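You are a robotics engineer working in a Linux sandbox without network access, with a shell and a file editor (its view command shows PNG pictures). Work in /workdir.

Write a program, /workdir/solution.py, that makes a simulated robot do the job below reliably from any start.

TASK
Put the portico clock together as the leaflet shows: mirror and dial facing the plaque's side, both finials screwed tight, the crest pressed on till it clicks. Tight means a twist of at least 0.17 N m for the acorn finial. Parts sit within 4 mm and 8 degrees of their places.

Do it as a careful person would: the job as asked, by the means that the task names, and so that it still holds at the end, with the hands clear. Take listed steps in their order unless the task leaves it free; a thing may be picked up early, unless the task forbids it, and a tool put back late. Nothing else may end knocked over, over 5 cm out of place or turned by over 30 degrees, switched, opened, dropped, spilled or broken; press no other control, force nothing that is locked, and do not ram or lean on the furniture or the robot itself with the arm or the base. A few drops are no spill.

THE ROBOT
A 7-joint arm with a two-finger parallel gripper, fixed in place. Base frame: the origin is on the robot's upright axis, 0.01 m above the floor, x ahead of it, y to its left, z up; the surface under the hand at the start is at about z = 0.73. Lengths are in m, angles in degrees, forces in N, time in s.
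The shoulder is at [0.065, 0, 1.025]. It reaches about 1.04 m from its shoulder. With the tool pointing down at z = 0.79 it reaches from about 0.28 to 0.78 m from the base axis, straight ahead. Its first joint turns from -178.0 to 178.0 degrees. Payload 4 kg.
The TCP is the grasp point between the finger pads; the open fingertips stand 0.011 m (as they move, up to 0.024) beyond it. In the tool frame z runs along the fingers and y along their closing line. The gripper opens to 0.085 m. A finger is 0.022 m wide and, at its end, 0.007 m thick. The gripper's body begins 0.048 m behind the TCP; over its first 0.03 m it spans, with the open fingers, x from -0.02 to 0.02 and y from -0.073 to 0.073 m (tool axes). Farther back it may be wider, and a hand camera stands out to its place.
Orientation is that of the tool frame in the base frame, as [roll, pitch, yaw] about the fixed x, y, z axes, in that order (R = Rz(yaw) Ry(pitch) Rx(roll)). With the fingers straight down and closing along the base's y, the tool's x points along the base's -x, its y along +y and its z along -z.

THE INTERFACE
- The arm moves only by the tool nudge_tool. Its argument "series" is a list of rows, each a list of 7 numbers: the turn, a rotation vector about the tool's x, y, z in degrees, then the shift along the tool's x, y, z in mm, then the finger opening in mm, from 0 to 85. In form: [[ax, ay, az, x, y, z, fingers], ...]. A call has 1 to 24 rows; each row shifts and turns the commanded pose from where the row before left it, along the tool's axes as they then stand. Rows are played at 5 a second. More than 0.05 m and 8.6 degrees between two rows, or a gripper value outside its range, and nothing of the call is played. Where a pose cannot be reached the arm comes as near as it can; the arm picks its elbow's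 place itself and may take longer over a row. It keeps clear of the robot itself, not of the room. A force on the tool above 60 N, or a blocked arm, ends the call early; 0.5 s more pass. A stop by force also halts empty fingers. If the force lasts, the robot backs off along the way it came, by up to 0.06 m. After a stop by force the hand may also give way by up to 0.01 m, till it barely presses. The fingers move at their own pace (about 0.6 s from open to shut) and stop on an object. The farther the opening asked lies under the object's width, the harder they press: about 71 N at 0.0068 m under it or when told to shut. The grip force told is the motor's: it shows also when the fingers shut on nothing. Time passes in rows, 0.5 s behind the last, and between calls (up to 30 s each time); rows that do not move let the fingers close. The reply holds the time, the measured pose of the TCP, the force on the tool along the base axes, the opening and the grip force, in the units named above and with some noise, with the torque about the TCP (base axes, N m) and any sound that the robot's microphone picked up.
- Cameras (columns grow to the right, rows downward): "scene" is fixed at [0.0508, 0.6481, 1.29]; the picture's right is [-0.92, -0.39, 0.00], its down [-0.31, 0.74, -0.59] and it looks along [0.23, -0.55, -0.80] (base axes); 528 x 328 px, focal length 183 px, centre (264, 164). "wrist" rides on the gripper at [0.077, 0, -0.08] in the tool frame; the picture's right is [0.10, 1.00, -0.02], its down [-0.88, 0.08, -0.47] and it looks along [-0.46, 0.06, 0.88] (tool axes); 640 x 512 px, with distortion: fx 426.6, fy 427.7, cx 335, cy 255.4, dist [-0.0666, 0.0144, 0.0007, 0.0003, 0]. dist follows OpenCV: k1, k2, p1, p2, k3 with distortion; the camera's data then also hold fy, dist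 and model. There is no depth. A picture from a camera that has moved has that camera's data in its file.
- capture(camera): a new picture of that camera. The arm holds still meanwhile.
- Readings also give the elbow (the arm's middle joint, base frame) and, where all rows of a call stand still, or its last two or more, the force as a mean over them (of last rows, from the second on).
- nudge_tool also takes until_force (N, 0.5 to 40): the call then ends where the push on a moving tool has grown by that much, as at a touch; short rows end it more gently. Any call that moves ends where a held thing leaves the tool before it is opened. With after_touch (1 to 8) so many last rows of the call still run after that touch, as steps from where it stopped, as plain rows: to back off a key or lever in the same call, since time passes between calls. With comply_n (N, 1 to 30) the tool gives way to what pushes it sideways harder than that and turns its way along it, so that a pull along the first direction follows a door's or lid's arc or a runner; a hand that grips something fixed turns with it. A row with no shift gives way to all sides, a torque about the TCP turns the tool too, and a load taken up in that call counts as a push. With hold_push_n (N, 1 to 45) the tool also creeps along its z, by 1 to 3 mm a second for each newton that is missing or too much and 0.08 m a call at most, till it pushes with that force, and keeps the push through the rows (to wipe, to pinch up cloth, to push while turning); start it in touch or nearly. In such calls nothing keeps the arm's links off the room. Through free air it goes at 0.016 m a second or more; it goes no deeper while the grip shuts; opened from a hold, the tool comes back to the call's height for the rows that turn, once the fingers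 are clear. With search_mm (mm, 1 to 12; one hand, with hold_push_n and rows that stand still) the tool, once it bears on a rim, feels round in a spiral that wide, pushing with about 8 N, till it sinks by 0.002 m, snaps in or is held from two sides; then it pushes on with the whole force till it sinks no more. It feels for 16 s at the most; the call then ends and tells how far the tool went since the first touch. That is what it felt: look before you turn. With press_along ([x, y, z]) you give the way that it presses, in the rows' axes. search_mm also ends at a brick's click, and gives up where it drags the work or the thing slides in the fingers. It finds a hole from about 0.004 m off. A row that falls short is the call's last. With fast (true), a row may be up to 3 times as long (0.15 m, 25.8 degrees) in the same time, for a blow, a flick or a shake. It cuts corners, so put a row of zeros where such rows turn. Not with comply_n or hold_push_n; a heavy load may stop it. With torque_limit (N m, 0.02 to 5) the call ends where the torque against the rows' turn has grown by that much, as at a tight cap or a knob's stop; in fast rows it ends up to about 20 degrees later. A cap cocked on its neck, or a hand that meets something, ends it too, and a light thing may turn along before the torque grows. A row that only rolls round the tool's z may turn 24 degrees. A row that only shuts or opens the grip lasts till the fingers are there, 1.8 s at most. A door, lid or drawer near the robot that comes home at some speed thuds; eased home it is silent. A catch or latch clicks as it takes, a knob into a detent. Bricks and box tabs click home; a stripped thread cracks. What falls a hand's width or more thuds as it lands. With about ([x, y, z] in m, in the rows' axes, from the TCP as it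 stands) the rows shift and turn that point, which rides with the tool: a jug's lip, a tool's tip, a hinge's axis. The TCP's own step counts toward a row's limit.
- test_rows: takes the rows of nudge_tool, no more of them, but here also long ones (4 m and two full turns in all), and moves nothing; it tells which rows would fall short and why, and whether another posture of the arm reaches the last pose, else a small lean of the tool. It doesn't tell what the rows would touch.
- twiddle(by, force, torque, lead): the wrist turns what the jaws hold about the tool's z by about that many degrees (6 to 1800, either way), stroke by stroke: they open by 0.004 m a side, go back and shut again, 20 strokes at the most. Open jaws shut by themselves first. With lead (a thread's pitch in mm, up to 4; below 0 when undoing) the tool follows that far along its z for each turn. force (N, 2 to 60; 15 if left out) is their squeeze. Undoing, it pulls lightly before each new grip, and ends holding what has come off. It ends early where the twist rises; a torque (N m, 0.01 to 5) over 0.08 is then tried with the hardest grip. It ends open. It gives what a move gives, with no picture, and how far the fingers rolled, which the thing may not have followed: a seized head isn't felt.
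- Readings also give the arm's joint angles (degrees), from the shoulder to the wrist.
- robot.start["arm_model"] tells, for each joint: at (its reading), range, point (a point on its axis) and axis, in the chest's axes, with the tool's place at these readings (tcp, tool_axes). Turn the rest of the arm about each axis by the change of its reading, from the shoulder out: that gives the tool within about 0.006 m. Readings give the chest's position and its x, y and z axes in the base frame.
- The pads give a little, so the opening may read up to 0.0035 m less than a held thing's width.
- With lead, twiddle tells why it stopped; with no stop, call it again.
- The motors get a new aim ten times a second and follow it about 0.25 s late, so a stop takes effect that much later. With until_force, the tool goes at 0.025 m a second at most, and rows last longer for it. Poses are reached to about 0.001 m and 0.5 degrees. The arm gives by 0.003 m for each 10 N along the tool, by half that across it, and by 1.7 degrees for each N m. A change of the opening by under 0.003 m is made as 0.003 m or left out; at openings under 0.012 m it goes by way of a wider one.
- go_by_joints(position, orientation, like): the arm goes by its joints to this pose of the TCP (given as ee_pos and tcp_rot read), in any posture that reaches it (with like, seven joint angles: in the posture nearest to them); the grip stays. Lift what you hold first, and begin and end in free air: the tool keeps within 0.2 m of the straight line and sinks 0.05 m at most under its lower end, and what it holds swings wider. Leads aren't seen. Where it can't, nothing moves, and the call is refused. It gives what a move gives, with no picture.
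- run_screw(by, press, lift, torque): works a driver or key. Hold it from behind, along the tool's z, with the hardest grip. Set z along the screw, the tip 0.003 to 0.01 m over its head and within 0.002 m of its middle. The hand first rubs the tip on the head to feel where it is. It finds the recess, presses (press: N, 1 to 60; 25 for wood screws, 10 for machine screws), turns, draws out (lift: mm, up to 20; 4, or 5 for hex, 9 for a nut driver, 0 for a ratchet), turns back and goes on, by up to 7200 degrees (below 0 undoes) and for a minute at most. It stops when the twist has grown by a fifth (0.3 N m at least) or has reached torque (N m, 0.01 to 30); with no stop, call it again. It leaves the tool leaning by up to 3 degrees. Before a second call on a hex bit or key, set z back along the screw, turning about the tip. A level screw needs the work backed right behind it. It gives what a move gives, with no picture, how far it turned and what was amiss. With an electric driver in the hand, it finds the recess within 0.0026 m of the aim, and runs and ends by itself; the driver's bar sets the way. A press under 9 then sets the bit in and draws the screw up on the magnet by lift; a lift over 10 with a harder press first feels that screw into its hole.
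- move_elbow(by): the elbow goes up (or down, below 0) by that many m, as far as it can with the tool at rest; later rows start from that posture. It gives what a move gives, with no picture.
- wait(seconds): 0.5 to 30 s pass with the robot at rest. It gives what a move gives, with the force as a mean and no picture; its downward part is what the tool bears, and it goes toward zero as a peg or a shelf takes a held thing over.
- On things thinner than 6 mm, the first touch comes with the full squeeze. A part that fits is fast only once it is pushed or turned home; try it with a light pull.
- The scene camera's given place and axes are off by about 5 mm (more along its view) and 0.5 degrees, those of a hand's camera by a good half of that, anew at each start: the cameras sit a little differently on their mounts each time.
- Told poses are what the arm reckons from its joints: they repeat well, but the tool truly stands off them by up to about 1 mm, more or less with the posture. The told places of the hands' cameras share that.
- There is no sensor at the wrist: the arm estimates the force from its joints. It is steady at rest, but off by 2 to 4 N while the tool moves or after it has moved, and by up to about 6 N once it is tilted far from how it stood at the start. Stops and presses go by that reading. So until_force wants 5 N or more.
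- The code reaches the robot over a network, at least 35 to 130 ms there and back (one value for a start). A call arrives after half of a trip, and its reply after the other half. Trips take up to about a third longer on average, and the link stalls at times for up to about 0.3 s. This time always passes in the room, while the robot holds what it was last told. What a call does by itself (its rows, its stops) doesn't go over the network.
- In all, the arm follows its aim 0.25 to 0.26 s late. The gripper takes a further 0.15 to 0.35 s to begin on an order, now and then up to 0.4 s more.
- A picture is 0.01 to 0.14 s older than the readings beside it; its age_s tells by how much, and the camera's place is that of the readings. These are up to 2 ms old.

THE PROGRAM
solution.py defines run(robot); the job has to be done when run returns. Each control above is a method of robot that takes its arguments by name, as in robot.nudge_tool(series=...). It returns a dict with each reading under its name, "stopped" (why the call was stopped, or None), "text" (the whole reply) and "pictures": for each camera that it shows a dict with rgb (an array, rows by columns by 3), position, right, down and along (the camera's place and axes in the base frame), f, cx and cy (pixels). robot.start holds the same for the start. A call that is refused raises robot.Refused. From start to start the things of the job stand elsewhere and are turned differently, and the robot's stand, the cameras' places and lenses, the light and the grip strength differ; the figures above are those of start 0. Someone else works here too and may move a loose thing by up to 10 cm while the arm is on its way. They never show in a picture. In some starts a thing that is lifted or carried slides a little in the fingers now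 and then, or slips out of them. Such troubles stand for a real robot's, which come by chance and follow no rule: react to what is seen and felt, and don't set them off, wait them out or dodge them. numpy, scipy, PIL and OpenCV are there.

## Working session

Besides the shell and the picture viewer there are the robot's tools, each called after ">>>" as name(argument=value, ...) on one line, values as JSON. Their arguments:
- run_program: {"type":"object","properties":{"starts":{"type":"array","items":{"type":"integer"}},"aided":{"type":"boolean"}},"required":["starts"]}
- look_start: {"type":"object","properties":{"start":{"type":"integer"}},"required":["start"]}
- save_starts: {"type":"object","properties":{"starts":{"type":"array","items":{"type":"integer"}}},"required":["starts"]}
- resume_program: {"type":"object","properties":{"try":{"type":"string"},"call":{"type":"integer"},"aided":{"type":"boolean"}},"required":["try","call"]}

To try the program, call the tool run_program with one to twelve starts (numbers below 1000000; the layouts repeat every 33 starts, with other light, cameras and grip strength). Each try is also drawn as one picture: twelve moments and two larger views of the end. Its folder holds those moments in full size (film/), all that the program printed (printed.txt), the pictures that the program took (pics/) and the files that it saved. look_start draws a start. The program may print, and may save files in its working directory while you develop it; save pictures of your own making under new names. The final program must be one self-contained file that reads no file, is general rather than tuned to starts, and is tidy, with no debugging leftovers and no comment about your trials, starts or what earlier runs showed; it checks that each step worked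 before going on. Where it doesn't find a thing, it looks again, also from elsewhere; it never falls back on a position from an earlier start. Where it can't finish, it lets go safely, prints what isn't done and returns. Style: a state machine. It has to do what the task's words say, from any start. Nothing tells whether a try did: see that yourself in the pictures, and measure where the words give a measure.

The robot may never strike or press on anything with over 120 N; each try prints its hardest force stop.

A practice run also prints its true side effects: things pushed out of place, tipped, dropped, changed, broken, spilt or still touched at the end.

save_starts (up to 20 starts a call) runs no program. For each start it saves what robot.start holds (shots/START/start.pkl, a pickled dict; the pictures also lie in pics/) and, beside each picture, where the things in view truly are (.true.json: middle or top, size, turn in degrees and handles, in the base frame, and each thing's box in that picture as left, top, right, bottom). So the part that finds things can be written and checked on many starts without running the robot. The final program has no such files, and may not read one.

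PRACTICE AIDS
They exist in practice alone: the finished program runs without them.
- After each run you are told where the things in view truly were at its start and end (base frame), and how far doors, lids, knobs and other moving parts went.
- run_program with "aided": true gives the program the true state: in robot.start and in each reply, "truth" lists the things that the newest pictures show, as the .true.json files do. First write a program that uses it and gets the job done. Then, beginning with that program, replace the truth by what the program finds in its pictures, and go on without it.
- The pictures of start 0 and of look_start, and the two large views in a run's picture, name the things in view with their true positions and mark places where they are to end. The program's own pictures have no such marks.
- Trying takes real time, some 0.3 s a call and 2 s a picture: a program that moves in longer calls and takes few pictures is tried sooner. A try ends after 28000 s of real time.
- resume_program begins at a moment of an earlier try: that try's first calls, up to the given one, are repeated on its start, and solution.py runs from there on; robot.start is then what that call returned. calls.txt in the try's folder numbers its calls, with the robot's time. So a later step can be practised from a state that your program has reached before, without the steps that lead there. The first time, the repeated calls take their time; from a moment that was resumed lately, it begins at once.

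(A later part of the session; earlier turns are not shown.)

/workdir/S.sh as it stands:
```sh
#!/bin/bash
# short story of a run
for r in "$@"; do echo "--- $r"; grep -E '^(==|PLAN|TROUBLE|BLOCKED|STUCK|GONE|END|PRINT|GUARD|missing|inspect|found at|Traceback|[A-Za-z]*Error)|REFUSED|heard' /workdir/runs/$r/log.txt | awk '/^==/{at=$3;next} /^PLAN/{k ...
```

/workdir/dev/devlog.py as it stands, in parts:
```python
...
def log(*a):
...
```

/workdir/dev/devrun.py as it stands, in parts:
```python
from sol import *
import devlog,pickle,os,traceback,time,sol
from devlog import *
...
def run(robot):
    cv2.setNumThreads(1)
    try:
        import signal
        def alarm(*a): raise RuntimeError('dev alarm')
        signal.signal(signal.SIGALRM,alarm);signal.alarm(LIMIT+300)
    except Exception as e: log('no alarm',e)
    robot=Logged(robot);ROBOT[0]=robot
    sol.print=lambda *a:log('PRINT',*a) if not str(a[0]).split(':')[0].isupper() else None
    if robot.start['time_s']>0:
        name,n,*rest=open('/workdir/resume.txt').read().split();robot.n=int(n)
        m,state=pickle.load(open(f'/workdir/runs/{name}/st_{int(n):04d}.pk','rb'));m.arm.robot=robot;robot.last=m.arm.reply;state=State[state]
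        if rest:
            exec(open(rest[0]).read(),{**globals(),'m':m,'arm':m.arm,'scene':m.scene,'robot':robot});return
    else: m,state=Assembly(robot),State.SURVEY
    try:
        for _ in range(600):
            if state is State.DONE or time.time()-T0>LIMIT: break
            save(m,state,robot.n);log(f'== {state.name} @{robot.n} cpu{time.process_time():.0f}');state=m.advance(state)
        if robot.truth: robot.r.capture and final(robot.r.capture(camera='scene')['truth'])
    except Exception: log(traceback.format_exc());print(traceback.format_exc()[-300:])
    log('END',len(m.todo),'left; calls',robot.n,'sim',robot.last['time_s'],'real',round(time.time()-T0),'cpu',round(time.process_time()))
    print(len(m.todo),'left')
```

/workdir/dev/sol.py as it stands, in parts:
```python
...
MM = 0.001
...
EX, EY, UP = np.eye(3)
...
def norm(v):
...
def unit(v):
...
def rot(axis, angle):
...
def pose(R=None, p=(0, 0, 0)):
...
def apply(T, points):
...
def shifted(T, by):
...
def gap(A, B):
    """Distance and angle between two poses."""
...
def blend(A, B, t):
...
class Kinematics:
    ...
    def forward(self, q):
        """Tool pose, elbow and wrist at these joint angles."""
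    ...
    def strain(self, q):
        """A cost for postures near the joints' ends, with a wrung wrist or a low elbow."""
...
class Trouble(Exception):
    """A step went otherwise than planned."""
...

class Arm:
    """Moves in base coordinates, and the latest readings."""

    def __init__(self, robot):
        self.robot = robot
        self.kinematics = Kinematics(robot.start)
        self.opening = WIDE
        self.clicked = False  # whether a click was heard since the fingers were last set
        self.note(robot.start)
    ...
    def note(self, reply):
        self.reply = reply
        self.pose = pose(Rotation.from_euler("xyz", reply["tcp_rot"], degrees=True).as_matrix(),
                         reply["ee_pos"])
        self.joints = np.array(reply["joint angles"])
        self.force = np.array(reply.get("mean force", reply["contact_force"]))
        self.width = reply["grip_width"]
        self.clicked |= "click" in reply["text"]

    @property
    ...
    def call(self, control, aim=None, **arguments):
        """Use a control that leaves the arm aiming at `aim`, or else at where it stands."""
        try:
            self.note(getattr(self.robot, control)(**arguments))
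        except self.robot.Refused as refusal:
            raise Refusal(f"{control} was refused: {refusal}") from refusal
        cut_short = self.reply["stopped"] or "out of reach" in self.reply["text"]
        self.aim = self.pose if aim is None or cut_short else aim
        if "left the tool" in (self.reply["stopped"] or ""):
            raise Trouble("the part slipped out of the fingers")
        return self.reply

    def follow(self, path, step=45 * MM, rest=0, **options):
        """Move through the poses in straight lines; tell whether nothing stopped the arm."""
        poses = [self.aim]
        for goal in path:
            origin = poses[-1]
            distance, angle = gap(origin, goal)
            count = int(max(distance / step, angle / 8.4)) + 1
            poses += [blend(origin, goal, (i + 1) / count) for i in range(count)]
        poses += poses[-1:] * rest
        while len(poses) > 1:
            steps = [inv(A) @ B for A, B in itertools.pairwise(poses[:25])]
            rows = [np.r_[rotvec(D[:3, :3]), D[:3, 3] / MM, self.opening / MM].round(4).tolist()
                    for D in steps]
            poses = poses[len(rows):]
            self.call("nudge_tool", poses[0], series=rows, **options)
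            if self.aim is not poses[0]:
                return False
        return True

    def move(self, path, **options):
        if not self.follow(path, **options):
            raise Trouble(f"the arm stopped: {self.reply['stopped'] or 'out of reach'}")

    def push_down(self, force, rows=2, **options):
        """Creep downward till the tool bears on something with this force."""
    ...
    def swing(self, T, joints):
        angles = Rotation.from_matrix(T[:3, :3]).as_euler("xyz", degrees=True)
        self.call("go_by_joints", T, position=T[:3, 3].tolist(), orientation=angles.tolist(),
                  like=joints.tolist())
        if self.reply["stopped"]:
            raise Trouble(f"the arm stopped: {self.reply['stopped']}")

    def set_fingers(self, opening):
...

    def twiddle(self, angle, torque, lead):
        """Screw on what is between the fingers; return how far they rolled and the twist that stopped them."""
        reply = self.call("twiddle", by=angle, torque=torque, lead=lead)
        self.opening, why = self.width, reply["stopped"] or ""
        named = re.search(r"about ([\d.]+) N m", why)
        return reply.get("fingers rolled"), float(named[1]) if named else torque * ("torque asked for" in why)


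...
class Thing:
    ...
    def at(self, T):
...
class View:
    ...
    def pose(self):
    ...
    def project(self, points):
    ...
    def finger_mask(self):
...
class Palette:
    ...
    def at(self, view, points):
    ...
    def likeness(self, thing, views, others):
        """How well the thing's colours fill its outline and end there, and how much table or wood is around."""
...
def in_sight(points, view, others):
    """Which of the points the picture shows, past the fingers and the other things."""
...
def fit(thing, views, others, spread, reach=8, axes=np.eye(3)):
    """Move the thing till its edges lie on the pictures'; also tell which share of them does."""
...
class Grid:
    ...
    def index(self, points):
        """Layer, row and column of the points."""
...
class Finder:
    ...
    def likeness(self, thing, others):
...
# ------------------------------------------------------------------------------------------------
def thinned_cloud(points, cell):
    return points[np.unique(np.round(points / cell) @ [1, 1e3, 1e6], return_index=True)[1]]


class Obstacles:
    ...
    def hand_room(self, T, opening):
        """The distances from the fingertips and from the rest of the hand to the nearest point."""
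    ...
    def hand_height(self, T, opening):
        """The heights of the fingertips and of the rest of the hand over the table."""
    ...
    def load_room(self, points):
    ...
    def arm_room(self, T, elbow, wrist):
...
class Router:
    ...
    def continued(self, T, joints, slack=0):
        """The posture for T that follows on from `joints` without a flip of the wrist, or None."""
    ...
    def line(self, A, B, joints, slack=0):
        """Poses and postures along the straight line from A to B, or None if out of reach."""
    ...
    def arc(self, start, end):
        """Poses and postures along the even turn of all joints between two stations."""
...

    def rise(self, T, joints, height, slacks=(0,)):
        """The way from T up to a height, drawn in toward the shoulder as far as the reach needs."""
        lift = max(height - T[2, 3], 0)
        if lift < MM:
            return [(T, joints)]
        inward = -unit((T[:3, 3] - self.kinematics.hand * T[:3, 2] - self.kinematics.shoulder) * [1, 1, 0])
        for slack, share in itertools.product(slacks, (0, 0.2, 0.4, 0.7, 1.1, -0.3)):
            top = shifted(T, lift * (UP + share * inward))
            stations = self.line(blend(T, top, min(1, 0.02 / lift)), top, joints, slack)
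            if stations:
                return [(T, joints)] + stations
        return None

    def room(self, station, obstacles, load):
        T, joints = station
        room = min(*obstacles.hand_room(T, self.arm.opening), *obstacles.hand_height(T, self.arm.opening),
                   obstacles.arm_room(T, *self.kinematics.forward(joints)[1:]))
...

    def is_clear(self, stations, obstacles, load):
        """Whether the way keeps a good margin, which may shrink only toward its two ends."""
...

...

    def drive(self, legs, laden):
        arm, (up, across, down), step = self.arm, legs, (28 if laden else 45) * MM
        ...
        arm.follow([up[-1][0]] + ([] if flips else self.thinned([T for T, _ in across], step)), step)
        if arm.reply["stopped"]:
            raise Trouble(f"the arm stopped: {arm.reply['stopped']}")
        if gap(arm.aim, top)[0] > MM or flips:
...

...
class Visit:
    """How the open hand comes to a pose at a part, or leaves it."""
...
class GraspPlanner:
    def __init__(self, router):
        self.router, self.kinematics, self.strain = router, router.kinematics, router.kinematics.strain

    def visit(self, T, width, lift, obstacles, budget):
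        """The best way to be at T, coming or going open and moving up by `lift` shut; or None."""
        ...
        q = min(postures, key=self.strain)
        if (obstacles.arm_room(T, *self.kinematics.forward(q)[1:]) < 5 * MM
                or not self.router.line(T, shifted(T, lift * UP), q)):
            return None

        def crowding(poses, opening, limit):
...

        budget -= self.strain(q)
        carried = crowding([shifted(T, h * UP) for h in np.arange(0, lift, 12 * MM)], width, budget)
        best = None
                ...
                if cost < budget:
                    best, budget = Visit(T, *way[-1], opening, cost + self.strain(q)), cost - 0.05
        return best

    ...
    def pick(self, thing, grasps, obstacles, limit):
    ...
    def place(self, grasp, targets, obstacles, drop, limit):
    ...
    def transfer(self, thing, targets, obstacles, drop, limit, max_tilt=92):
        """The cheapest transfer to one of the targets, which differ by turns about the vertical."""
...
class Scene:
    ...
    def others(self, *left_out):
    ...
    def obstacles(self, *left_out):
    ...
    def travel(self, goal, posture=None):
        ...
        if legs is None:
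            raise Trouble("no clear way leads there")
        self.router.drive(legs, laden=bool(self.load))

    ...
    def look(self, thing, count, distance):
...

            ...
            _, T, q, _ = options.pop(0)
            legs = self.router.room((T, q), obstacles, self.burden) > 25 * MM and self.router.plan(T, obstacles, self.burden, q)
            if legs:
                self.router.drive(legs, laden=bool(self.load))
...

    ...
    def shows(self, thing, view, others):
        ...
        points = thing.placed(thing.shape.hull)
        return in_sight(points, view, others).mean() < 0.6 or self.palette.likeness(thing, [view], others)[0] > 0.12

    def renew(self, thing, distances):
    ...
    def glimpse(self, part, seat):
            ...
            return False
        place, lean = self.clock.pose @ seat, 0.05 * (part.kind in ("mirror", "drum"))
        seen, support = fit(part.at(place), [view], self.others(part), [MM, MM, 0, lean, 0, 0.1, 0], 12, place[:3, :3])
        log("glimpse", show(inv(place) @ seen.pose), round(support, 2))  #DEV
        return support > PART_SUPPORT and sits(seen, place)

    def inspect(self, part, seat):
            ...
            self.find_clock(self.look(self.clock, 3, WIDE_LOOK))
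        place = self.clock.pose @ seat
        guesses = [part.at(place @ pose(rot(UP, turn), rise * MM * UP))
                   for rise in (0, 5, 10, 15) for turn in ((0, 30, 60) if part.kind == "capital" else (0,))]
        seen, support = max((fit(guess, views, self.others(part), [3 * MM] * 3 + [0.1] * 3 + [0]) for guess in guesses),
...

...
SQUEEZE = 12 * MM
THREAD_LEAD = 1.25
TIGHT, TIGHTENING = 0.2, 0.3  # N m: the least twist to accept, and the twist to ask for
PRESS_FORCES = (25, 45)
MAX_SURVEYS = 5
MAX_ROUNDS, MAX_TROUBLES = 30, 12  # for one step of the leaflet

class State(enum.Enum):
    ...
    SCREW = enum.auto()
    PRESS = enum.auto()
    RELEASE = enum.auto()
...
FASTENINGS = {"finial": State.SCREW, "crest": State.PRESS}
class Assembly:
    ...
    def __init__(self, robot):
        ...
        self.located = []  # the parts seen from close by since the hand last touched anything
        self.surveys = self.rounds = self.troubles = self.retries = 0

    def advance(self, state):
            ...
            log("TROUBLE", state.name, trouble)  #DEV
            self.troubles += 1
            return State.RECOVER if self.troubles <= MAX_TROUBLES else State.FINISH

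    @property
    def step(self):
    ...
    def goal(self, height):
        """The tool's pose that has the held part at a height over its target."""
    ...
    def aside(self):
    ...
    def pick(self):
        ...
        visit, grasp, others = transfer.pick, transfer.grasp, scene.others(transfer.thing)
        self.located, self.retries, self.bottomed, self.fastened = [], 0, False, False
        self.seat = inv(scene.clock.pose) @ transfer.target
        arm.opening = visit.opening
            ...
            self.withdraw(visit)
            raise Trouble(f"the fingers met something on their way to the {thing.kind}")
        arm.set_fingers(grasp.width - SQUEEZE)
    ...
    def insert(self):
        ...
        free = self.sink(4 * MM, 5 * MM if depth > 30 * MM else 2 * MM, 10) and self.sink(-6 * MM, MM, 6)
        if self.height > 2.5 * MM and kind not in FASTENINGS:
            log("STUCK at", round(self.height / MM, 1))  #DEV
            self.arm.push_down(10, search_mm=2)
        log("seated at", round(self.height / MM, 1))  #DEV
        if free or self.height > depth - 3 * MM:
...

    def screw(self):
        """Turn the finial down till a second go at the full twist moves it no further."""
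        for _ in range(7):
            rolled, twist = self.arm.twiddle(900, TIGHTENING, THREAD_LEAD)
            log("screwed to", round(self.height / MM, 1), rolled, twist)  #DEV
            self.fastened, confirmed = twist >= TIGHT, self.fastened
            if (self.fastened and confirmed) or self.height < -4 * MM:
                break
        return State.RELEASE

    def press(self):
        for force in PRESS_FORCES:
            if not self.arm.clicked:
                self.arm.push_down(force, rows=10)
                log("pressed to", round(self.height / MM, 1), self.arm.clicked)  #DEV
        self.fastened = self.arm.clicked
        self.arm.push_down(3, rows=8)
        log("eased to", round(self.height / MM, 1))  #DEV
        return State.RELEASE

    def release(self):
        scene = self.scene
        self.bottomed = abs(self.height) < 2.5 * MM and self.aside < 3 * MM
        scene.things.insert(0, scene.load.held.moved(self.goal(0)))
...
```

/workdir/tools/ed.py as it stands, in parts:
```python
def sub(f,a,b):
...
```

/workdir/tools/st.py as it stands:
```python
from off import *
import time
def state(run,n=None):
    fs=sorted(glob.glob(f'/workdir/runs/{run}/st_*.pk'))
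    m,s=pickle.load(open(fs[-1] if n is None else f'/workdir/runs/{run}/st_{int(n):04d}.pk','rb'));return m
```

View /workdir/view/a.png

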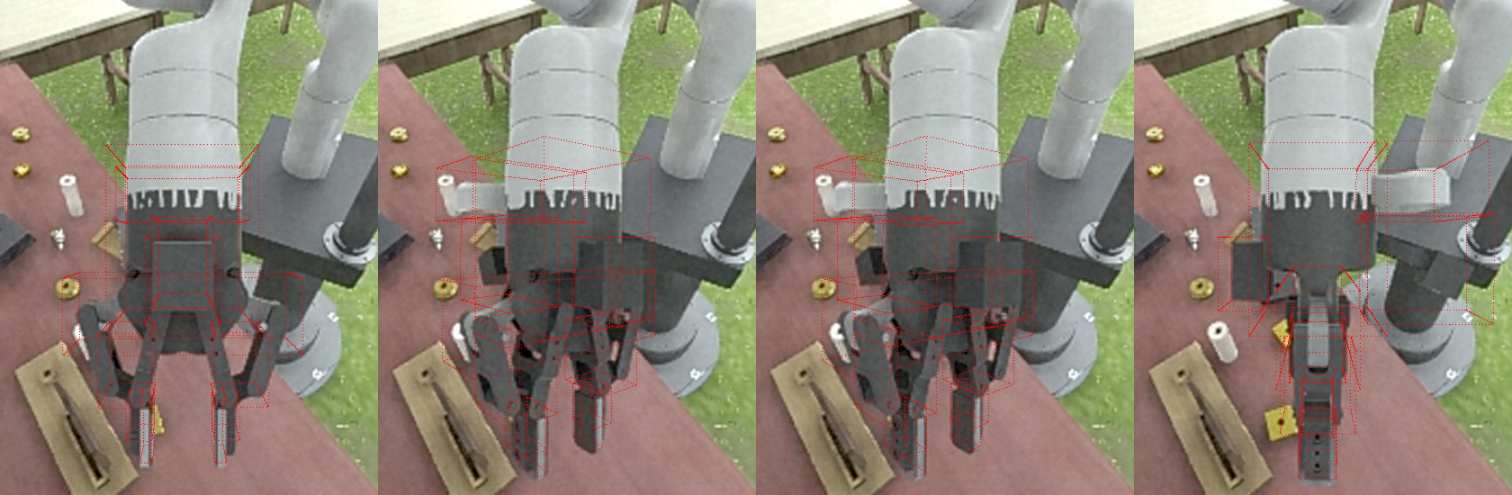

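```bash
cd /workdir && ls runs | tail -12; for r in runs/016* runs/017* runs/018*; do echo "-- $r"; cut -c1-230 $r/log.txt | sed -E 's/ p\[[^]]*,([0-9.]+)\]/ z\1/; s/q\[[^]]*,(-?[0-9]+)\]/j\1/; s/ t[0-9.]+\/[0-9]+//' | tail -42; done
```

```text
011_start2
012_start14
013_start14
014_start14
015_start134
015_start142
015_start144
015_start146
016_start134
017_start134
018_start0
019_start0
-- runs/016_start134
  #422 nudge2  z0.9201 F[-3.02,1.15,-0.7] M-0.01 w22.0/37 j47 
  #423 nudge4 {'hold_push_n': 15,'press_along': [-0.01,-0.0,1.0]} z0.9201 F[-6.93,-2.05,13.16] M-0.01 w22.0/37 j47 
  #424 nudge16 {'hold_push_n': 15,'torque_limit': 0.12} z0.92 F[-7.3,-3.9,15.9] M-0.17 w22.0/38 j26 
  #425 nudge3  z0.92 F[-7.63,-3.94,16.46] M-0.19 w22.0/38 j26 
  #426 nudge2  z0.92 F[-0.74,-0.08,-2.63] M-0.12 w32.1/0 j26 
  #427 capture v4
   T [('clock pli', [0.537, 0.333, 0.823], -137.0, 0), ('clock bri', [0.537, 0.332, 0.893], 44.0, 0), ('acorn fin', [0.485, 0.284, 0.916], 86.0, 0)] h 0.3
  #428 nudge2  z0.9201 F[-0.51,-0.33,-2.61] M-0.11 w22.0/38 j26 
  #429 nudge4 {'hold_push_n': 15,'press_along': [-0.01,-0.0,1.0]} z0.92 F[-5.43,-3.79,12.95] M-0.11 w22.0/38 j26 
  #430 nudge16 {'hold_push_n': 15,'torque_limit': 0.17} z0.92 F[-10.3,-2.8,15.5] M-0.07 w22.0/38 j5 
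  #431 nudge3  z0.92 F[-9.93,-2.38,14.61] M-0.1 w22.0/37 j5 
  #432 nudge2  z0.92 F[-3.23,1.64,-3.85] M-0.08 w32.1/0 j5 
  #433 capture v5
   T [('clock pli', [0.537, 0.333, 0.823], -137.0, 0), ('clock bri', [0.537, 0.332, 0.893], 44.0, 0), ('acorn fin', [0.485, 0.284, 0.916], 61.0, 0)] h 0.3
  #434 nudge2  z0.92 F[-3.15,1.42,-3.7] M-0.06 w22.0/38 j5 
  #435 nudge4 {'hold_push_n': 15,'press_along': [-0.01,-0.0,1.0]} z0.92 F[-6.99,-1.59,12.27] M-0.08 w22.0/38 j5 
  #436 nudge16 {'hold_push_n': 15,'torque_limit': 0.21} z0.9199 F[-4.9,-2.4,15.4] M-0.04 w22.0/37 j-16 
  #437 nudge3  z0.9199 F[-4.9,-2.42,15.23] M-0.05 w22.0/38 j-16 
  #438 nudge2  z0.92 F[0.47,0.27,-1.15] M-0.05 w32.1/0 j-16 
  #439 capture v6
   T [('clock pli', [0.537, 0.333, 0.823], -137.0, 0), ('clock bri', [0.537, 0.332, 0.893], 44.0, 0), ('acorn fin', [0.486, 0.284, 0.916], 37.0, 0)] h 0.3
  #440 nudge2  z0.92 F[1.06,-0.17,-1.46] M-0.05 w22.0/38 j-16 
  #441 nudge4 {'hold_push_n': 15,'press_along': [-0.01,-0.0,1.0]} z0.92 F[-2.41,-2.98,12.69] M-0.08 w22.0/38 j-16 
  #442 nudge16 {'hold_push_n': 15,'torque_limit': 0.25} z0.9202 F[-3.8,-3.7,16.0] M-0.06 w22.0/38 j-36 
  #443 nudge3  z0.9202 F[-3.69,-3.81,16.02] M-0.07 w22.0/38 j-36 
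  #444 nudge2  z0.9203 F[0.63,0.0,-1.7] M-0.09 w32.1/0 j-36 
  #445 capture v7
   T [('clock pli', [0.537, 0.333, 0.823], -137.0, 0), ('clock bri', [0.537, 0.332, 0.893], 44.0, 0), ('acorn fin', [0.486, 0.284, 0.916], 13.0, 0)] h 0.6
  #446 nudge2  z0.9204 F[0.22,0.23,-1.97] M-0.08 w22.0/38 j-36 
  #447 nudge4 {'hold_push_n': 15,'press_along': [-0.01,0.01,1.0]} z0.9203 F[-2.81,-2.62,12.94] M-0.06 w22.0/38 j-36 
  #448 nudge16 {'hold_push_n': 15,'torque_limit': 0.3} z0.9202 F[-6.2,-4.3,15.6] M-0.06 w22.0/38 j-57 
  #449 nudge3  z0.9202 F[-6.24,-4.3,15.63] M-0.07 w22.0/37 j-57 
  #450 nudge2  z0.9204 F[-2.11,-1.51,-2.7] M-0.09 w32.1/0 j-57 
  #451 capture v8
   T [('clock pli', [0.537, 0.333, 0.823], -137.0, 0), ('clock bri', [0.537, 0.332, 0.893], 44.0, 0), ('acorn fin', [0.486, 0.284, 0.916], -11.0, 0)] h 0.7
  #452 nudge2  z0.9203 F[-2.66,-1.75,-2.89] M-0.08 w22.0/38 j-57 
  #453 nudge4 {'hold_push_n': 15,'press_along': [-0.01,0.01,1.0]} z0.9203 F[-6.35,-4.28,12.39] M-0.11 w22.0/37 j-57 
  #454 nudge16 {'hold_push_n': 15,'torque_limit': 0.35} z0.9202 F[-5.3,-1.2,13.0] M-0.04 w22.0/38 j-78 
  #455 nudge3  z0.9202 F[-5.23,-1.17,12.97] M-0.06 w22.0/38 j-78 
  #456 nudge2  z0.9203 F[-0.98,0.96,-2.45] M-0.02 w32.1/0 j-78 
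  #457 capture v9
   T [('clock pli', [0.537, 0.333, 0.823], -137.0, 0), ('clock bri', [0.537, 0.332, 0.893], 44.0, 0), ('acorn fin', [0.486, 0.284, 0.916], -35.0, 0)] h 0.6
-- runs/017_start134
   T [('clock pli', [0.536, 0.331, 0.823], -136.0, 0), ('acorn fin', [0.485, 0.281, 0.91], 117.0, 0)] h 1.6
  #429 nudge1  z0.9412 F[-2.3,0.9,-2.1] M-0.02 w31.6/0 j-2 
h 21.5
  #430 nudge1  z0.9201 F[0.0,0.3,-1.3] M0.02 w31.6/0 j-3 
  #431 nudge2  z0.9206 F[-0.16,0.2,-0.9] M-0.07 w22.4/38 j-3 
   M [0.15, 0.09, 0.09, 0.16, -0.13]
  #432 nudge4 {'hold_push_n': 15,'press_along': [-0.01,-0.01,1.0]} z0.9206 F[-2.97,-2.43,12.99] M0.03 w22.4/37 j-3 
  #433 nudge24 {'torque_limit': 0.35,'hold_push_n': 15} z0.9206 F[-1.0,-0.3,-1.7] M-0.27 w22.4/38 j-4 stopped in row 3: the torque grew by the amount asked; the commanded pose is n
   M [-0.17, 0.06, 0.13, 0.1, 0.05]
  #434 nudge2  z0.9206 F[-0.89,-0.3,-2.09] M0.04 w31.6/0 j-4 
   M [0.03, 0.03, 0.03, 0.03, 0.03]
TWIST -0.038 0.004
  #435 capture v4
   T [('clock pli', [0.536, 0.331, 0.823], -136.0, 0), ('acorn fin', [0.485, 0.281, 0.91], 116.0, 0)] h 0.9
  #436 nudge1  z0.94 F[-2.5,-0.7,-4.2] M-0.07 w31.6/0 j-3 
h 20.3
  #437 nudge1  z0.9211 F[-2.5,1.3,-2.7] M0.0 w31.6/0 j-3 
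  #438 nudge2  z0.9211 F[-2.4,1.3,-2.8] M0.05 w22.4/38 j-3 
   M [0.17, 0.02, -0.15, -0.11, 0.02]
  #439 nudge4 {'hold_push_n': 15,'press_along': [-0.01,-0.01,1.0]} z0.9211 F[-5.56,-1.54,12.61] M0.08 w22.4/38 j-3 
  #440 nudge24 {'torque_limit': 0.45,'hold_push_n': 15} z0.9211 F[-1.6,0.9,-3.6] M-0.03 w22.4/38 j-6 stopped in row 4: the torque grew by the amount asked; the commanded pose is no
   M [0.24, -0.14, 0.13, 0.16, 0.24]
  #441 nudge2  z0.9211 F[-2.95,-2.26,-4.35] M0.02 w31.6/0 j-6 
   M [0.01, 0.04, 0.04, 0.02, 0.05]
TWIST 0.136 0.094
  #442 capture v5
   T [('clock pli', [0.536, 0.331, 0.823], -136.0, 0), ('acorn fin', [0.485, 0.281, 0.91], 113.0, 0)] h 1.4
  #443 nudge1  z0.9411 F[0.9,-0.6,-2.4] M0.05 w31.6/0 j-6 
h 21.4
  #444 nudge1  z0.9203 F[-3.1,0.5,-2.2] M0.04 w31.6/0 j-6 
  #445 nudge2  z0.9204 F[-2.62,0.03,-1.72] M0.07 w22.4/38 j-6 
   M [0.26, -0.07, 0.09, 0.15, 0.08]
  #446 nudge8 {'torque_limit': 0.45} z0.9204 F[-0.8,0.2,-0.8] M0.41 w22.0/37 j-16 
   M [0.03, -0.12, -0.15, -0.1, -0.11]
  #447 nudge2  z0.9204 F[-0.52,-0.76,-1.42] M-0.01 w31.6/0 j-17 
   M [-0.02, -0.03, -0.03, -0.04, -0.03]
TWIST -0.192 -0.06
  #448 capture v6
   T [('clock pli', [0.544, 0.321, 0.823], -146.0, 0), ('acorn fin', [0.485, 0.281, 0.91], 102.0, 0)] h 0.7
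  #449 nudge1  z0.9409 F[-3.0,-0.1,-2.2] M-0.04 w31.6/0 j-16 
h 21.2
  #450 nudge1  z0.9199 F[-1.4,1.2,-2.1] M0.04 w31.6/0 j-16 
-- runs/018_start0cut: runs/018_start0/log.txt: No such file or directory
```

```bash
cd /workdir && for r in runs/016* runs/017*; do echo "-- $r"; cut -c1-330 $r/log.txt | sed -E 's/ p\[[^]]*,([0-9.]+)\]/ z\1/; s/q\[[^]]*,(-?[0-9]+)\]/j\1/; s/ t([0-9.]+)\/[0-9]+/ t\1/' | head -$([ $r = runs/016_start134 ] && echo 12 || echo 52); done
```

```text
-- runs/016_start134
  #405 nudge11 {'hold_push_n': 10,'torque_limit': 0.1} t895.7 z0.9281 F[-1.7,0.9,-2.3] M-0.02 w22.4/38 j-55 stopped in row 6: the torque grew by the amount asked; the commanded pose is now the measured one
  #406 nudge3  t896.9 z0.9281 F[-1.65,0.95,-2.52] M-0.03 w22.4/38 j-55 
  #407 nudge2  t898.4 z0.9281 F[-1.77,0.96,-2.77] M-0.01 w32.3/0 j-55 
  #408 capture v0
   T [('clock pli', [0.536, 0.332, 0.823], -137.0, 0), ('clock bri', [0.536, 0.332, 0.893], 44.0, 0), ('acorn fin', [0.484, 0.284, 0.917], -32.0, 0)] h 8.4
  #409 nudge8  t901.7 z0.9277 F[-0.2,-2.1,-1.1] M-0.08 w32.3/0 j78 
  #410 capture v1
   T [('clock pli', [0.536, 0.332, 0.823], -137.0, 0), ('clock bri', [0.536, 0.332, 0.893], 44.0, 0), ('acorn fin', [0.484, 0.284, 0.917], -32.0, 0)] h 8.0
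  #411 nudge2  t903.2 z0.9286 F[-1.42,-1.75,-1.74] M-0.06 w22.4/39 j78 
  #412 nudge18 {'hold_push_n': 10,'torque_limit': 0.1} t909.9 z0.9276 F[-3.8,-1.9,8.6] M-0.09 w22.4/38 j-100 
  #413 nudge2  t911.7 z0.9276 F[-1.28,0.54,-3.9] M-0.08 w32.3/0 j-100 
  #414 nudge10  t915.9 z0.9202 F[-0.6,0.0,-4.1] M-0.09 w32.3/0 j96 
-- runs/017_start134
  #405 twidd {'by': 900,'torque': 0.07,'lead': 1.25} t954.1 z0.9264 F[-0.99,0.29,-1.31] M-0.08 w34.4/0 j-163 fingers rolled: 900.0 | strokes: 6
  #406 twidd {'by': 900,'torque': 0.07,'lead': 1.25} t1013.4 z0.9242 F[-1.23,0.27,-2.12] M-0.08 w34.4/0 j-176 fingers rolled: 740.0 | strokes: 5
  #407 twidd {'by': 900,'torque': 0.07,'lead': 1.25} t1091.3 z0.9223 F[0.14,0.73,-3.99] M-0.11 w34.4/0 j-20 fingers rolled: 759.0 | strokes: 7 | stopped: the twist at the wrist rose to the torque asked for
  #408 capture v0
   T [('clock pli', [0.536, 0.331, 0.823], -136.0, 0), ('acorn fin', [0.485, 0.282, 0.91], 136.0, 0)] h 2.6
  #409 nudge3  t1092.8 z0.922 F[-0.9,0.9,-3.4] M0.01 w34.4/0 j13 
  #410 nudge2  t1094.3 z0.9226 F[-1.55,-0.27,-3.96] M-0.01 w22.4/37 j13 
   M [0.02, 0.0, 0.01, 0.01, 0.0]
  #411 nudge4 {'hold_push_n': 15,'press_along': [-0.0,-0.01,1.0]} t1101.3 z0.9226 F[-4.42,-3.22,12.2] M-0.01 w22.4/38 j13 
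  #412 nudge24 {'torque_limit': 0.2,'hold_push_n': 15} t1104.0 z0.9225 F[-3.8,-0.7,-1.5] M0.06 w22.4/38 j5 stopped in row 8: the torque grew by the amount asked; the commanded pose is now the measured one
   M [0.0, 0.03, -0.03, 0.01, -0.02]
  #413 nudge2  t1111.0 z0.9225 F[-3.1,-0.47,-2.37] M0.01 w32.1/0 j5 
   M [0.03, 0.02, 0.01, 0.03, 0.02]
TWIST -0.01 -0.024
  #414 capture v1
   T [('clock pli', [0.536, 0.331, 0.823], -136.0, 0), ('acorn fin', [0.485, 0.281, 0.91], 126.0, 0)] h 2.8
  #415 nudge1  t1117.6 z0.943 F[0.9,1.5,-3.9] M-0.1 w32.1/0 j6 
h 23.3
  #416 nudge1  t1118.4 z0.9197 F[-1.0,0.2,-3.1] M0.0 w32.1/0 j5 
  #417 nudge2  t1119.8 z0.9198 F[-1.27,0.04,-2.93] M0.02 w22.4/38 j5 
   M [-0.08, -0.06, -0.08, -0.04, -0.02]
  #418 nudge4 {'hold_push_n': 15,'press_along': [-0.0,-0.01,1.0]} t1126.9 z0.9198 F[-4.37,-2.79,12.52] M0.05 w22.4/38 j5 
  #419 nudge24 {'torque_limit': 0.25,'hold_push_n': 15} t1128.1 z0.9198 F[-1.4,0.1,0.0] M-0.1 w22.4/38 j3 stopped in row 3: the torque grew by the amount asked; the commanded pose is now the measured one
   M [-0.08, 0.13, -0.02, -0.08, -0.09]
  #420 nudge2  t1135.2 z0.9198 F[-1.62,0.17,0.09] M0.03 w31.6/0 j3 
   M [0.03, 0.03, 0.02, 0.01, 0.0]
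TWIST 0.028 -0.046
  #421 capture v2
   T [('clock pli', [0.536, 0.331, 0.823], -136.0, 0), ('acorn fin', [0.485, 0.281, 0.91], 124.0, 0)] h 0.1
  #422 nudge1  t1141.7 z0.9392 F[-1.2,1.5,-5.2] M-0.08 w31.6/0 j4 
h 19.5
  #423 nudge1  t1142.7 z0.9211 F[0.2,0.4,-4.0] M0.04 w31.6/0 j4 
  #424 nudge2  t1144.1 z0.9213 F[0.24,0.28,-3.73] M-0.01 w22.4/38 j4 
   M [-0.03, 0.07, 0.06, -0.03, 0.18]
  #425 nudge4 {'hold_push_n': 15,'press_along': [-0.01,-0.01,1.0]} t1151.1 z0.9213 F[-2.79,-2.89,12.49] M0.02 w22.4/37 j4 
  #426 nudge24 {'torque_limit': 0.3,'hold_push_n': 15} t1154.0 z0.9213 F[-0.7,-1.5,-1.4] M-0.09 w22.4/38 j-3 stopped in row 6: the torque grew by the amount asked; the commanded pose is now the measured one
   M [0.05, -0.11, 0.16, -0.06, 0.16]
  #427 nudge2  t1161.1 z0.9213 F[-0.97,-1.39,-1.66] M0.04 w31.6/0 j-3 
   M [0.03, 0.02, 0.03, 0.04, 0.05]
TWIST -0.01 0.006
  #428 capture v3
   T [('clock pli', [0.536, 0.331, 0.823], -136.0, 0), ('acorn fin', [0.485, 0.281, 0.91], 117.0, 0)] h 1.6
  #429 nudge1  t1167.6 z0.9412 F[-2.3,0.9,-2.1] M-0.02 w31.6/0 j-2 
h 21.5
  #430 nudge1  t1168.4 z0.9201 F[0.0,0.3,-1.3] M0.02 w31.6/0 j-3 
  #431 nudge2  t1169.8 z0.9206 F[-0.16,0.2,-0.9] M-0.07 w22.4/38 j-3 
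   M [0.15, 0.09, 0.09, 0.16, -0.13]
  #432 nudge4 {'hold_push_n': 15,'press_along': [-0.01,-0.01,1.0]} t1176.9 z0.9206 F[-2.97,-2.43,12.99] M0.03 w22.4/37 j-3 
  #433 nudge24 {'torque_limit': 0.35,'hold_push_n': 15} t1178.0 z0.9206 F[-1.0,-0.3,-1.7] M-0.27 w22.4/38 j-4 stopped in row 3: the torque grew by the amount asked; the commanded pose is now the measured one
   M [-0.17, 0.06, 0.13, 0.1, 0.05]
  #434 nudge2  t1185.0 z0.9206 F[-0.89,-0.3,-2.09] M0.04 w31.6/0 j-4 
   M [0.03, 0.03, 0.03, 0.03, 0.03]
```

```bash
cd /workdir/tools && python3 - <<'E'
from ed import sub
# --- arm
sub('m12','''class Arm:''','''class Obstruction(Trouble):
    """Something is in the hand's way."""


class Arm:''')
sub('m12','''        """Use a control that leaves the arm aiming at `aim`, or else at where it stands."""''',
'''        """Use a control that leaves the arm aiming at `aim`, or else at where it stands; tell whether it ran through."""''')
sub('m12','''        self.aim = self.pose if aim is None or cut_short else aim
        if "left the tool" in (self.reply["stopped"] or ""):
            raise Trouble("the part slipped out of the fingers")
        return self.reply
''','''        self.aim = self.pose if aim is None or cut_short or gap(aim, self.pose)[0] > 3 * MM else aim
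        if "left the tool" in self.stop:
            raise Trouble("the part slipped out of the fingers")
        return not cut_short
''')
sub('m12','''cut_short = self.reply["stopped"] or''','''cut_short = self.stop or''')
sub('m12','''        self.clicked |= "click" in reply["text"]
''','''        self.stop = reply.get("stopped") or ""
        self.clicked |= "click" in reply["text"]
''')
sub('m12','''        self.force = np.array(reply.get("mean force", reply["contact_force"]))
''','')
sub('m12','''            self.call("nudge_tool", poses[0], series=rows, **options)
            if self.aim is not poses[0]:
                return False
''','''            if not self.call("nudge_tool", poses[0], series=rows, **options):
                return False
''')
sub('m12','''raise Trouble(f"the arm stopped: {self.reply['stopped'] or 'out of reach'}")''','''raise Obstruction(f"the arm stopped: {self.stop or 'out of reach'}")''')
sub('m12','''        if self.reply["stopped"]:
            raise Trouble(f"the arm stopped: {self.reply['stopped']}")
''','''        if self.stop:
            raise Obstruction(f"the arm stopped: {self.stop}")
''')
s=open('/workdir/dev/m12_arm.py').read();i=s.index('    def twiddle')
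s=s[:i]+'''    def run_down(self, torque, lead):
        """Screw on what is between the fingers by a few turns; tell whether its twist rose to the torque."""
        ran_free = self.call("twiddle", by=900, torque=torque, lead=lead)
        self.opening = self.width
        return not ran_free

    def twist(self, angle, push, torque):
        """Turn slowly while pushing along the tool; tell whether the twist swung by the torque."""
        path = [self.aim @ pose(rot(UP, turn)) for turn in np.arange(1.5, angle + 1, 1.5)]
        return not self.follow(path, hold_push_n=push, torque_limit=torque) and "torque" in self.stop


'''
open('/workdir/dev/m12_arm.py','w').write(s)
# --- router
s=open('/workdir/dev/m50_route.py').read()
a=s.index('    def rise(');b=s.index('    def room(');c=s.index('    def is_clear(');d=s.index('    def drive(')
rise='''    def rises(self, T, joints, height, slacks):
        """Ways from T up to a height: straight, drawn in toward the shoulder, or veering aside."""
        lift = height - T[2, 3]
        if lift < MM:
            yield [(T, joints)]
            return
        inward = -unit((T[:3, 3] - self.kinematics.hand * T[:3, 2] - self.kinematics.shoulder) * [1, 1, 0])
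        drifts = [share * inward for share in (0, 0.2, 0.4, 0.7, 1.1, -0.3)] + [-T[:3, 2] * [1, 1, 0]]
        drifts += [0.2 * inward + share * np.cross(UP, inward) for share in (-0.4, 0.4)]
        for slack, drift in itertools.product(slacks, drifts):
            top = shifted(T, lift * (UP + drift))
            stations = self.line(blend(T, top, min(1, 0.02 / lift)), top, joints, slack)
            if stations:
                yield [(T, joints)] + stations

'''
plan='''    def margin(self, stations, ends, obstacles, load, least):
        """The room that a way keeps, counted up near the `ends`, where it has to be tight; 0 if under `least`."""
        margin = GOOD_MARGIN
        for station in stations[len(stations) // 2:] + stations[:len(stations) // 2]:
            room = self.room(station, obstacles, load)
            gains = [(room - min(0.7 * tight, tight - MM)) * 0.25 / (gap(T, station[0])[0] + 1e-4) for T, tight in ends]
            margin = min(margin, max(room, *gains))
            if margin < least:
                return 0
        return margin

    def plan(self, goal, obstacles, load=None, posture=None, least=3 * MM):
        """The legs (up, across, down) of the lowest way with a good margin, or else of the roomiest; or None."""
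        here, joints, best = self.arm.aim, self.arm.joints, None
        postures = [posture] if posture is not None else sorted(
            self.kinematics.postures(goal), key=lambda q: abs(q - joints).max() + abs(q[4]))

        def roomiest(ways):
            found = 0, None
            for way in ways:
                margin = self.margin(way, ends, obstacles, load, max(least, found[0] + MM))
                found = (margin, way) if margin else found
                if margin >= GOOD_MARGIN - MM:
                    break
            return found

        for q, extra in itertools.product(postures, (-1, 0, 0.04, 0.08, 0.13, 0.18, 0.24, 0.31, 0.38)):
            ends = [(end[0], self.room(end, obstacles, load)) for end in ((here, joints), (goal, q))]
            height = max(here[2, 3], goal[2, 3]) + extra
            last, down = roomiest(self.rises(goal, q, height, (0,)))
            first, up = roomiest(self.rises(here, joints, height, (0, 21)) if down else ())
            middle, across = roomiest([self.arc(up[-1], down[-1])] if up else ())
            if across:
                best, least = (up, across, down[::-1]), min(first, middle, last) + 2 * MM
                if least > GOOD_MARGIN:
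                    break
        log("route margin", round(least / MM - 2)) if least < GOOD_MARGIN and best else None  #DEV
        return best

'''
s=s[:a]+rise+s[b:c]+plan+s[d:]
s=s.replace('''def thinned_cloud''','''GOOD_MARGIN = 25 * MM


def thinned_cloud''',1)
s=s.replace('''        if arm.reply["stopped"]:
            raise Trouble(f"the arm stopped: {arm.reply['stopped']}")''','''        if arm.stop:
            raise Obstruction(f"the arm stopped: {arm.stop}")''')
open('/workdir/dev/m50_route.py','w').write(s)
sub('m60','raise Trouble("no clear way leads there")','raise Obstruction("no clear way leads there")')
sub('m60','''            legs = self.router.room((T, q), obstacles, self.burden) > 25 * MM and self.router.plan(T, obstacles, self.burden, q)
''','''            roomy = self.router.room((T, q), obstacles, self.burden) > GOOD_MARGIN
            legs = roomy and self.router.plan(T, obstacles, self.burden, q)
''')
# --- planner
sub('m52','''        self.router, self.kinematics, self.strain = router, router.kinematics, router.kinematics.strain
''','''        self.router, self.kinematics, self.strain = router, router.kinematics, router.kinematics.strain
        self.shunned = []  # tool poses that turned out hard to get to
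''')
sub('m52','''        if (obstacles.arm_room(T, *self.kinematics.forward(q)[1:]) < 5 * MM
                or not self.router.line(T, shifted(T, lift * UP), q)):
            return None
''','''        if (obstacles.arm_room(T, *self.kinematics.forward(q)[1:]) < 10 * MM
                or not self.router.line(T, shifted(T, lift * UP), q)):
            return None
        effort = self.strain(q) + 1.5 * sum(np.less(gap(T, other), (30 * MM, 20)).all() for other in self.shunned)
''')
sub('m52','''        budget -= self.strain(q)
''','''        budget -= effort
''')
sub('m52','''Visit(T, *way[-1], opening, cost + self.strain(q))''','''Visit(T, *way[-1], opening, cost + effort)''')
sub('m52','''            if way:
''','''            if way and obstacles.arm_room(way[-1][0], *self.kinematics.forward(way[-1][1])[1:]) > 10 * MM:
''')
# --- machine
sub('m70','''            self.troubles += 1
''','''            self.troubles += 1
            if isinstance(trouble, Obstruction) and state in (State.PICK, State.CARRY):
                self.errands.planner.shunned.append((self.transfer.place if self.scene.load else self.transfer.pick).pose)
''')
sub('m70','raise Trouble(f"the fingers met something','raise Obstruction(f"the fingers met something')
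sub('m70','''TIGHT, TIGHTENING = 0.2, 0.3  # N m: the least twist to accept, and the twist to ask for
''','''SEATING_TORQUE = 0.07
STEADYING_PUSH = 20  # keeps the clock from turning along with a finial
# The twist on a seated finial reads with either sign, so a swing of it has to be twice the 0.17 N m wanted.
TWIST_SWINGS = (0.6, 0.6, 0.6, 0.55, 0.45, 0.42)
''')
s=open('/workdir/dev/m70_machine.py').read();a=s.index('    def screw(');b=s.index('    def press(')
s=s[:a]+'''    def screw(self):
        """Run the finial down its thread till it meets the bridge."""
        while self.height > -4 * MM and self.runs < MAX_RUNS:
            self.runs += 1
            seated = self.arm.run_down(SEATING_TORQUE, THREAD_LEAD)
            log("screwed to", round(self.height / MM, 1), seated)  #DEV
            if seated:
                return State.TIGHTEN
        return State.RELEASE

    def tighten(self):
        arm = self.arm
        if arm.joints[6] < arm.kinematics.low[6] + 60:
            arm.move([arm.aim @ pose(rot(UP, -65))])
        arm.set_fingers(self.transfer.grasp.width - SQUEEZE)
        arm.push_down(STEADYING_PUSH, rows=4)
        self.fastened = any(arm.twist(7.5, STEADYING_PUSH, swing) for swing in TWIST_SWINGS)
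        if self.fastened:
            return State.RELEASE
        arm.push_down(2, rows=4)
        return State.SCREW

'''+s[b:]
s=s.replace('''    PRESS = enum.auto()''','''    TIGHTEN = enum.auto()
    PRESS = enum.auto()''')
s=s.replace('''self.surveys = self.rounds = self.troubles = self.retries = 0''','''self.surveys = self.rounds = self.troubles = self.retries = self.runs = 0''')
s=s.replace('''        self.located, self.retries, self.bottomed, self.fastened = [], 0, False, False
''','''        self.located, self.retries, self.runs, self.bottomed, self.fastened = [], 0, 0, False, False
''')
s=s.replace('''MAX_SURVEYS = 5
''','''MAX_SURVEYS, MAX_RUNS = 5, 6
''')
s=s.replace('''        if self.height > 2.5 * MM and kind not in FASTENINGS:
            log("STUCK at", round(self.height / MM, 1))  #DEV
            self.arm.push_down(10, search_mm=2)
''','''        for feeling in ({}, {"search_mm": 2}):
            if self.height > 2.5 * MM and kind not in FASTENINGS:
                log("STUCK at", round(self.height / MM, 1))  #DEV
                self.arm.push_down(12, rows=8, **feeling)
''')
open('/workdir/dev/m70_machine.py','w').write(s)
# --- scene
sub('m60','''        place, lean = self.clock.pose @ seat, 0.05 * (part.kind in ("mirror", "drum"))
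        seen, support = fit(part.at(place), [view], self.others(part), [MM, MM, 0, lean, 0, 0.1, 0], 12, place[:3, :3])
''','''        place = self.clock.pose @ seat
        seen, support = fit(part.at(place), [view], self.others(part), [MM, MM, 0, 0, 0, 0.1, 0], 12)
''')
sub('m60','''        return in_sight(points, view, others).mean() < 0.6 or self.palette.likeness(thing, [view], others)[0] > 0.12
''','''        seen = in_sight(points, view, others) & (norm(points - view.eye) < 0.45)
        seen[seen] = ~view.finger_mask[tuple(view.project(points[seen]).round().astype(int).T[::-1])]
        return seen.mean() < 0.8 or self.palette.likeness(thing, [view], others)[0] > 0.12
''')
sub('/workdir/dev/devrun.py',"""'cpu',round(time.process_time()))""","""'cpu',round(time.process_time()),'rss',resource.getrusage(0).ru_maxrss//1024)""")
sub('/workdir/dev/devrun.py',"""import devlog,""","""import resource,devlog,""")
sub('/workdir/dev/devrun.py',"""cpu{time.process_time():.0f}')""","""cpu{time.process_time():.0f} rss{resource.getrusage(0).ru_maxrss//1024}')""")
E
cd .. && ./build.sh && grep -n 'reply\["stopped"\]\|\.force' dev/sol.py; ./S.sh 015_start144 015_start142 015_start146 | grep -n "no clear"; free -m
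```

```text
8:  @291 TROUBLE CARRY no clear way leads there
9:  @293 TROUBLE CARRY no clear way leads there
10:  @295 TROUBLE CARRY no clear way leads there
11:  @297 TROUBLE CARRY no clear way leads there
13:  @317 TROUBLE CARRY no clear way leads there
14:  @319 TROUBLE CARRY no clear way leads there
15:  @321 TROUBLE CARRY no clear way leads there
16:  @323 TROUBLE CARRY no clear way leads there
18:  @343 TROUBLE CARRY no clear way leads there
19:  @345 TROUBLE CARRY no clear way leads there
20:  @347 TROUBLE CARRY no clear way leads there
21:  @349 TROUBLE CARRY no clear way leads there
23:  @369 TROUBLE CARRY no clear way leads there
44:  @372 TROUBLE PICK no clear way leads there
46:  @377 TROUBLE PICK no clear way leads there
48:  @382 TROUBLE PICK no clear way leads there
50:  @387 TROUBLE PICK no clear way leads there
52:  @392 TROUBLE PICK no clear way leads there
96:  @508 TROUBLE CARRY no clear way leads there
97:  @510 TROUBLE CARRY no clear way leads there
98:  @512 TROUBLE CARRY no clear way leads there
99:  @514 TROUBLE CARRY no clear way leads there
101:  @536 TROUBLE CARRY no clear way leads there
102:  @538 TROUBLE CARRY no clear way leads there
               total        used        free      shared  buff/cache   available
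Mem:            3984         300        3610          13         306        3684
Swap:              0           0           0
```

```bash
cd /workdir/tools && cat > dbg_route.py <<'E'
from st import *
m=state(sys.argv[1],sys.argv[2]);sc=m.scene;R=sc.router;ob=sc.obstacles()
if sc.load: goal=m.goal(m.transfer.depth+HOVER);q=R.continued(goal,m.transfer.place.posture)
else: goal,q=m.transfer.pick.standoff,m.transfer.pick.posture;m.arm.opening=m.transfer.pick.opening
load=sc.burden;here,j=m.arm.aim,m.arm.joints
print(here[:3,3].round(3),j.round(),goal[:3,3].round(3),q.round())
def parts(st):
    T,q=st;o=[*ob.hand_room(T,m.arm.opening),*ob.hand_height(T,m.arm.opening),ob.arm_room(T,*R.kinematics.forward(q)[1:])]
    if load is not None: p=apply(T,load);o+=[ob.load_room(p),p[:,2].min()-ob.table]
    return (np.array(o)*1e3).round(0)
print(parts((here,j)),parts((goal,q)))
t=time.time();legs=R.plan(goal,ob,load,q);print(round(time.time()-t,1),'s')
if legs:
    for l in legs: print(len(l),l[0][0][:3,3].round(3),l[-1][0][:3,3].round(3),[int(R.room(s,ob,load)*1e3) for s in l])
E
python3 dbg_route.py 015_start144 291; python3 dbg_route.py 015_start142 372; python3 dbg_route.py 015_start146 508;python3 dbg_route.py 015_start146 536
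```

```text
[0.49 0.08 0.79] [37. 53. 14. 87. 18. 66. 39.] [0.53 0.19 0.77] [  50.   72.    0.   71.   51.   86. -149.]
[30. 30. 31. 48. 30. 30. 30.] [30. 11. 15. 12. -3. 30. 14.]
1.3 s
[0.16 0.54 0.85] [97. 60.  1. 58. 31. 88. -4.] [0.27 0.51 0.82] [ 52.  56.   0.  68. -29.  75. -48.]
[30. 30. 65. 79. 30.] [30. -4. 45. 72. 30.]
0.3 s
1 [0.16 0.54 0.85] [0.16 0.54 0.85] [30]
38 [0.16 0.54 0.85] [0.27 0.51 0.85] [30, 30, 30, 30, 30, 30, 30, 30, 30, 30, 30, 30, 30, 30, 30, 30, 30, 30, 28, 27, 26, 24, 23, 22, 21, 20, 20, 21, 22, 25, 28, 27, 21, 17, 16, 16, 17, 13]
3 [0.27 0.51 0.85] [0.27 0.51 0.82] [13, 9, -4]
[0.37 0.63 0.79] [  82.   61.    0.   83.   85.   45. -133.] [0.39 0.43 1.04] [ 58.  14.   0. 100.  16.  39. 149.]
[30. 29. 31. 48. 30. 30. 30.] [ 27.  30. 282. 311.  30.  14. 270.]
0.8 s
22 [0.37 0.63 0.79] [0.38 0.72 1.08] [29, 27, 30, 30, 30, 30, 30, 30, 30, 30, 30, 30, 30, 30, 30, 28, 26, 26, 25, 24, 27, 30]
59 [0.38 0.72 1.08] [0.39 0.43 1.08] [30, 30, 30, 30, 29, 28, 27, 27, 28, 30, 29, 28, 27, 28, 28, 30, 30, 30, 30, 30, 30, 30, 30, 30, 30, 30, 30, 30, 30, 30, 30, 30, 30, 30, 30, 30, 30, 30, 30, 30, 30, 30, 30, 30, 30, 30, 30, 30, 30, 30, 30, 30, 30, 30, 30, 30, 30, 30, 30]
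4 [0.39 0.43 1.08] [0.39 0.43 1.04] [30, 30, 30, 14]
[0.37 0.63 0.79] [  75.   62.  -12.   84.   94.   53. -134.] [0.39 0.43 1.04] [ 58.  14.   0.  99.  16.  40. 150.]
[30. 28. 32. 48. 30. 30. 31.] [ 26.  30. 282. 311.  30.  14. 270.]
0.8 s
21 [0.37 0.63 0.79] [0.38 0.72 1.08] [28, 27, 30, 30, 30, 30, 30, 30, 30, 30, 30, 30, 30, 30, 29, 27, 26, 26, 25, 27, 30]
59 [0.38 0.72 1.08] [0.39 0.43 1.08] [30, 30, 30, 30, 28, 27, 27, 27, 28, 29, 29, 28, 27, 27, 28, 30, 30, 30, 30, 30, 30, 30, 30, 30, 30, 30, 30, 30, 30, 30, 30, 30, 30, 30, 30, 30, 30, 30, 30, 30, 30, 30, 30, 30, 30, 30, 30, 30, 30, 30, 30, 30, 30, 30, 30, 30, 30, 30, 30]
4 [0.39 0.43 1.08] [0.39 0.43 1.04] [30, 30, 30, 14]
```

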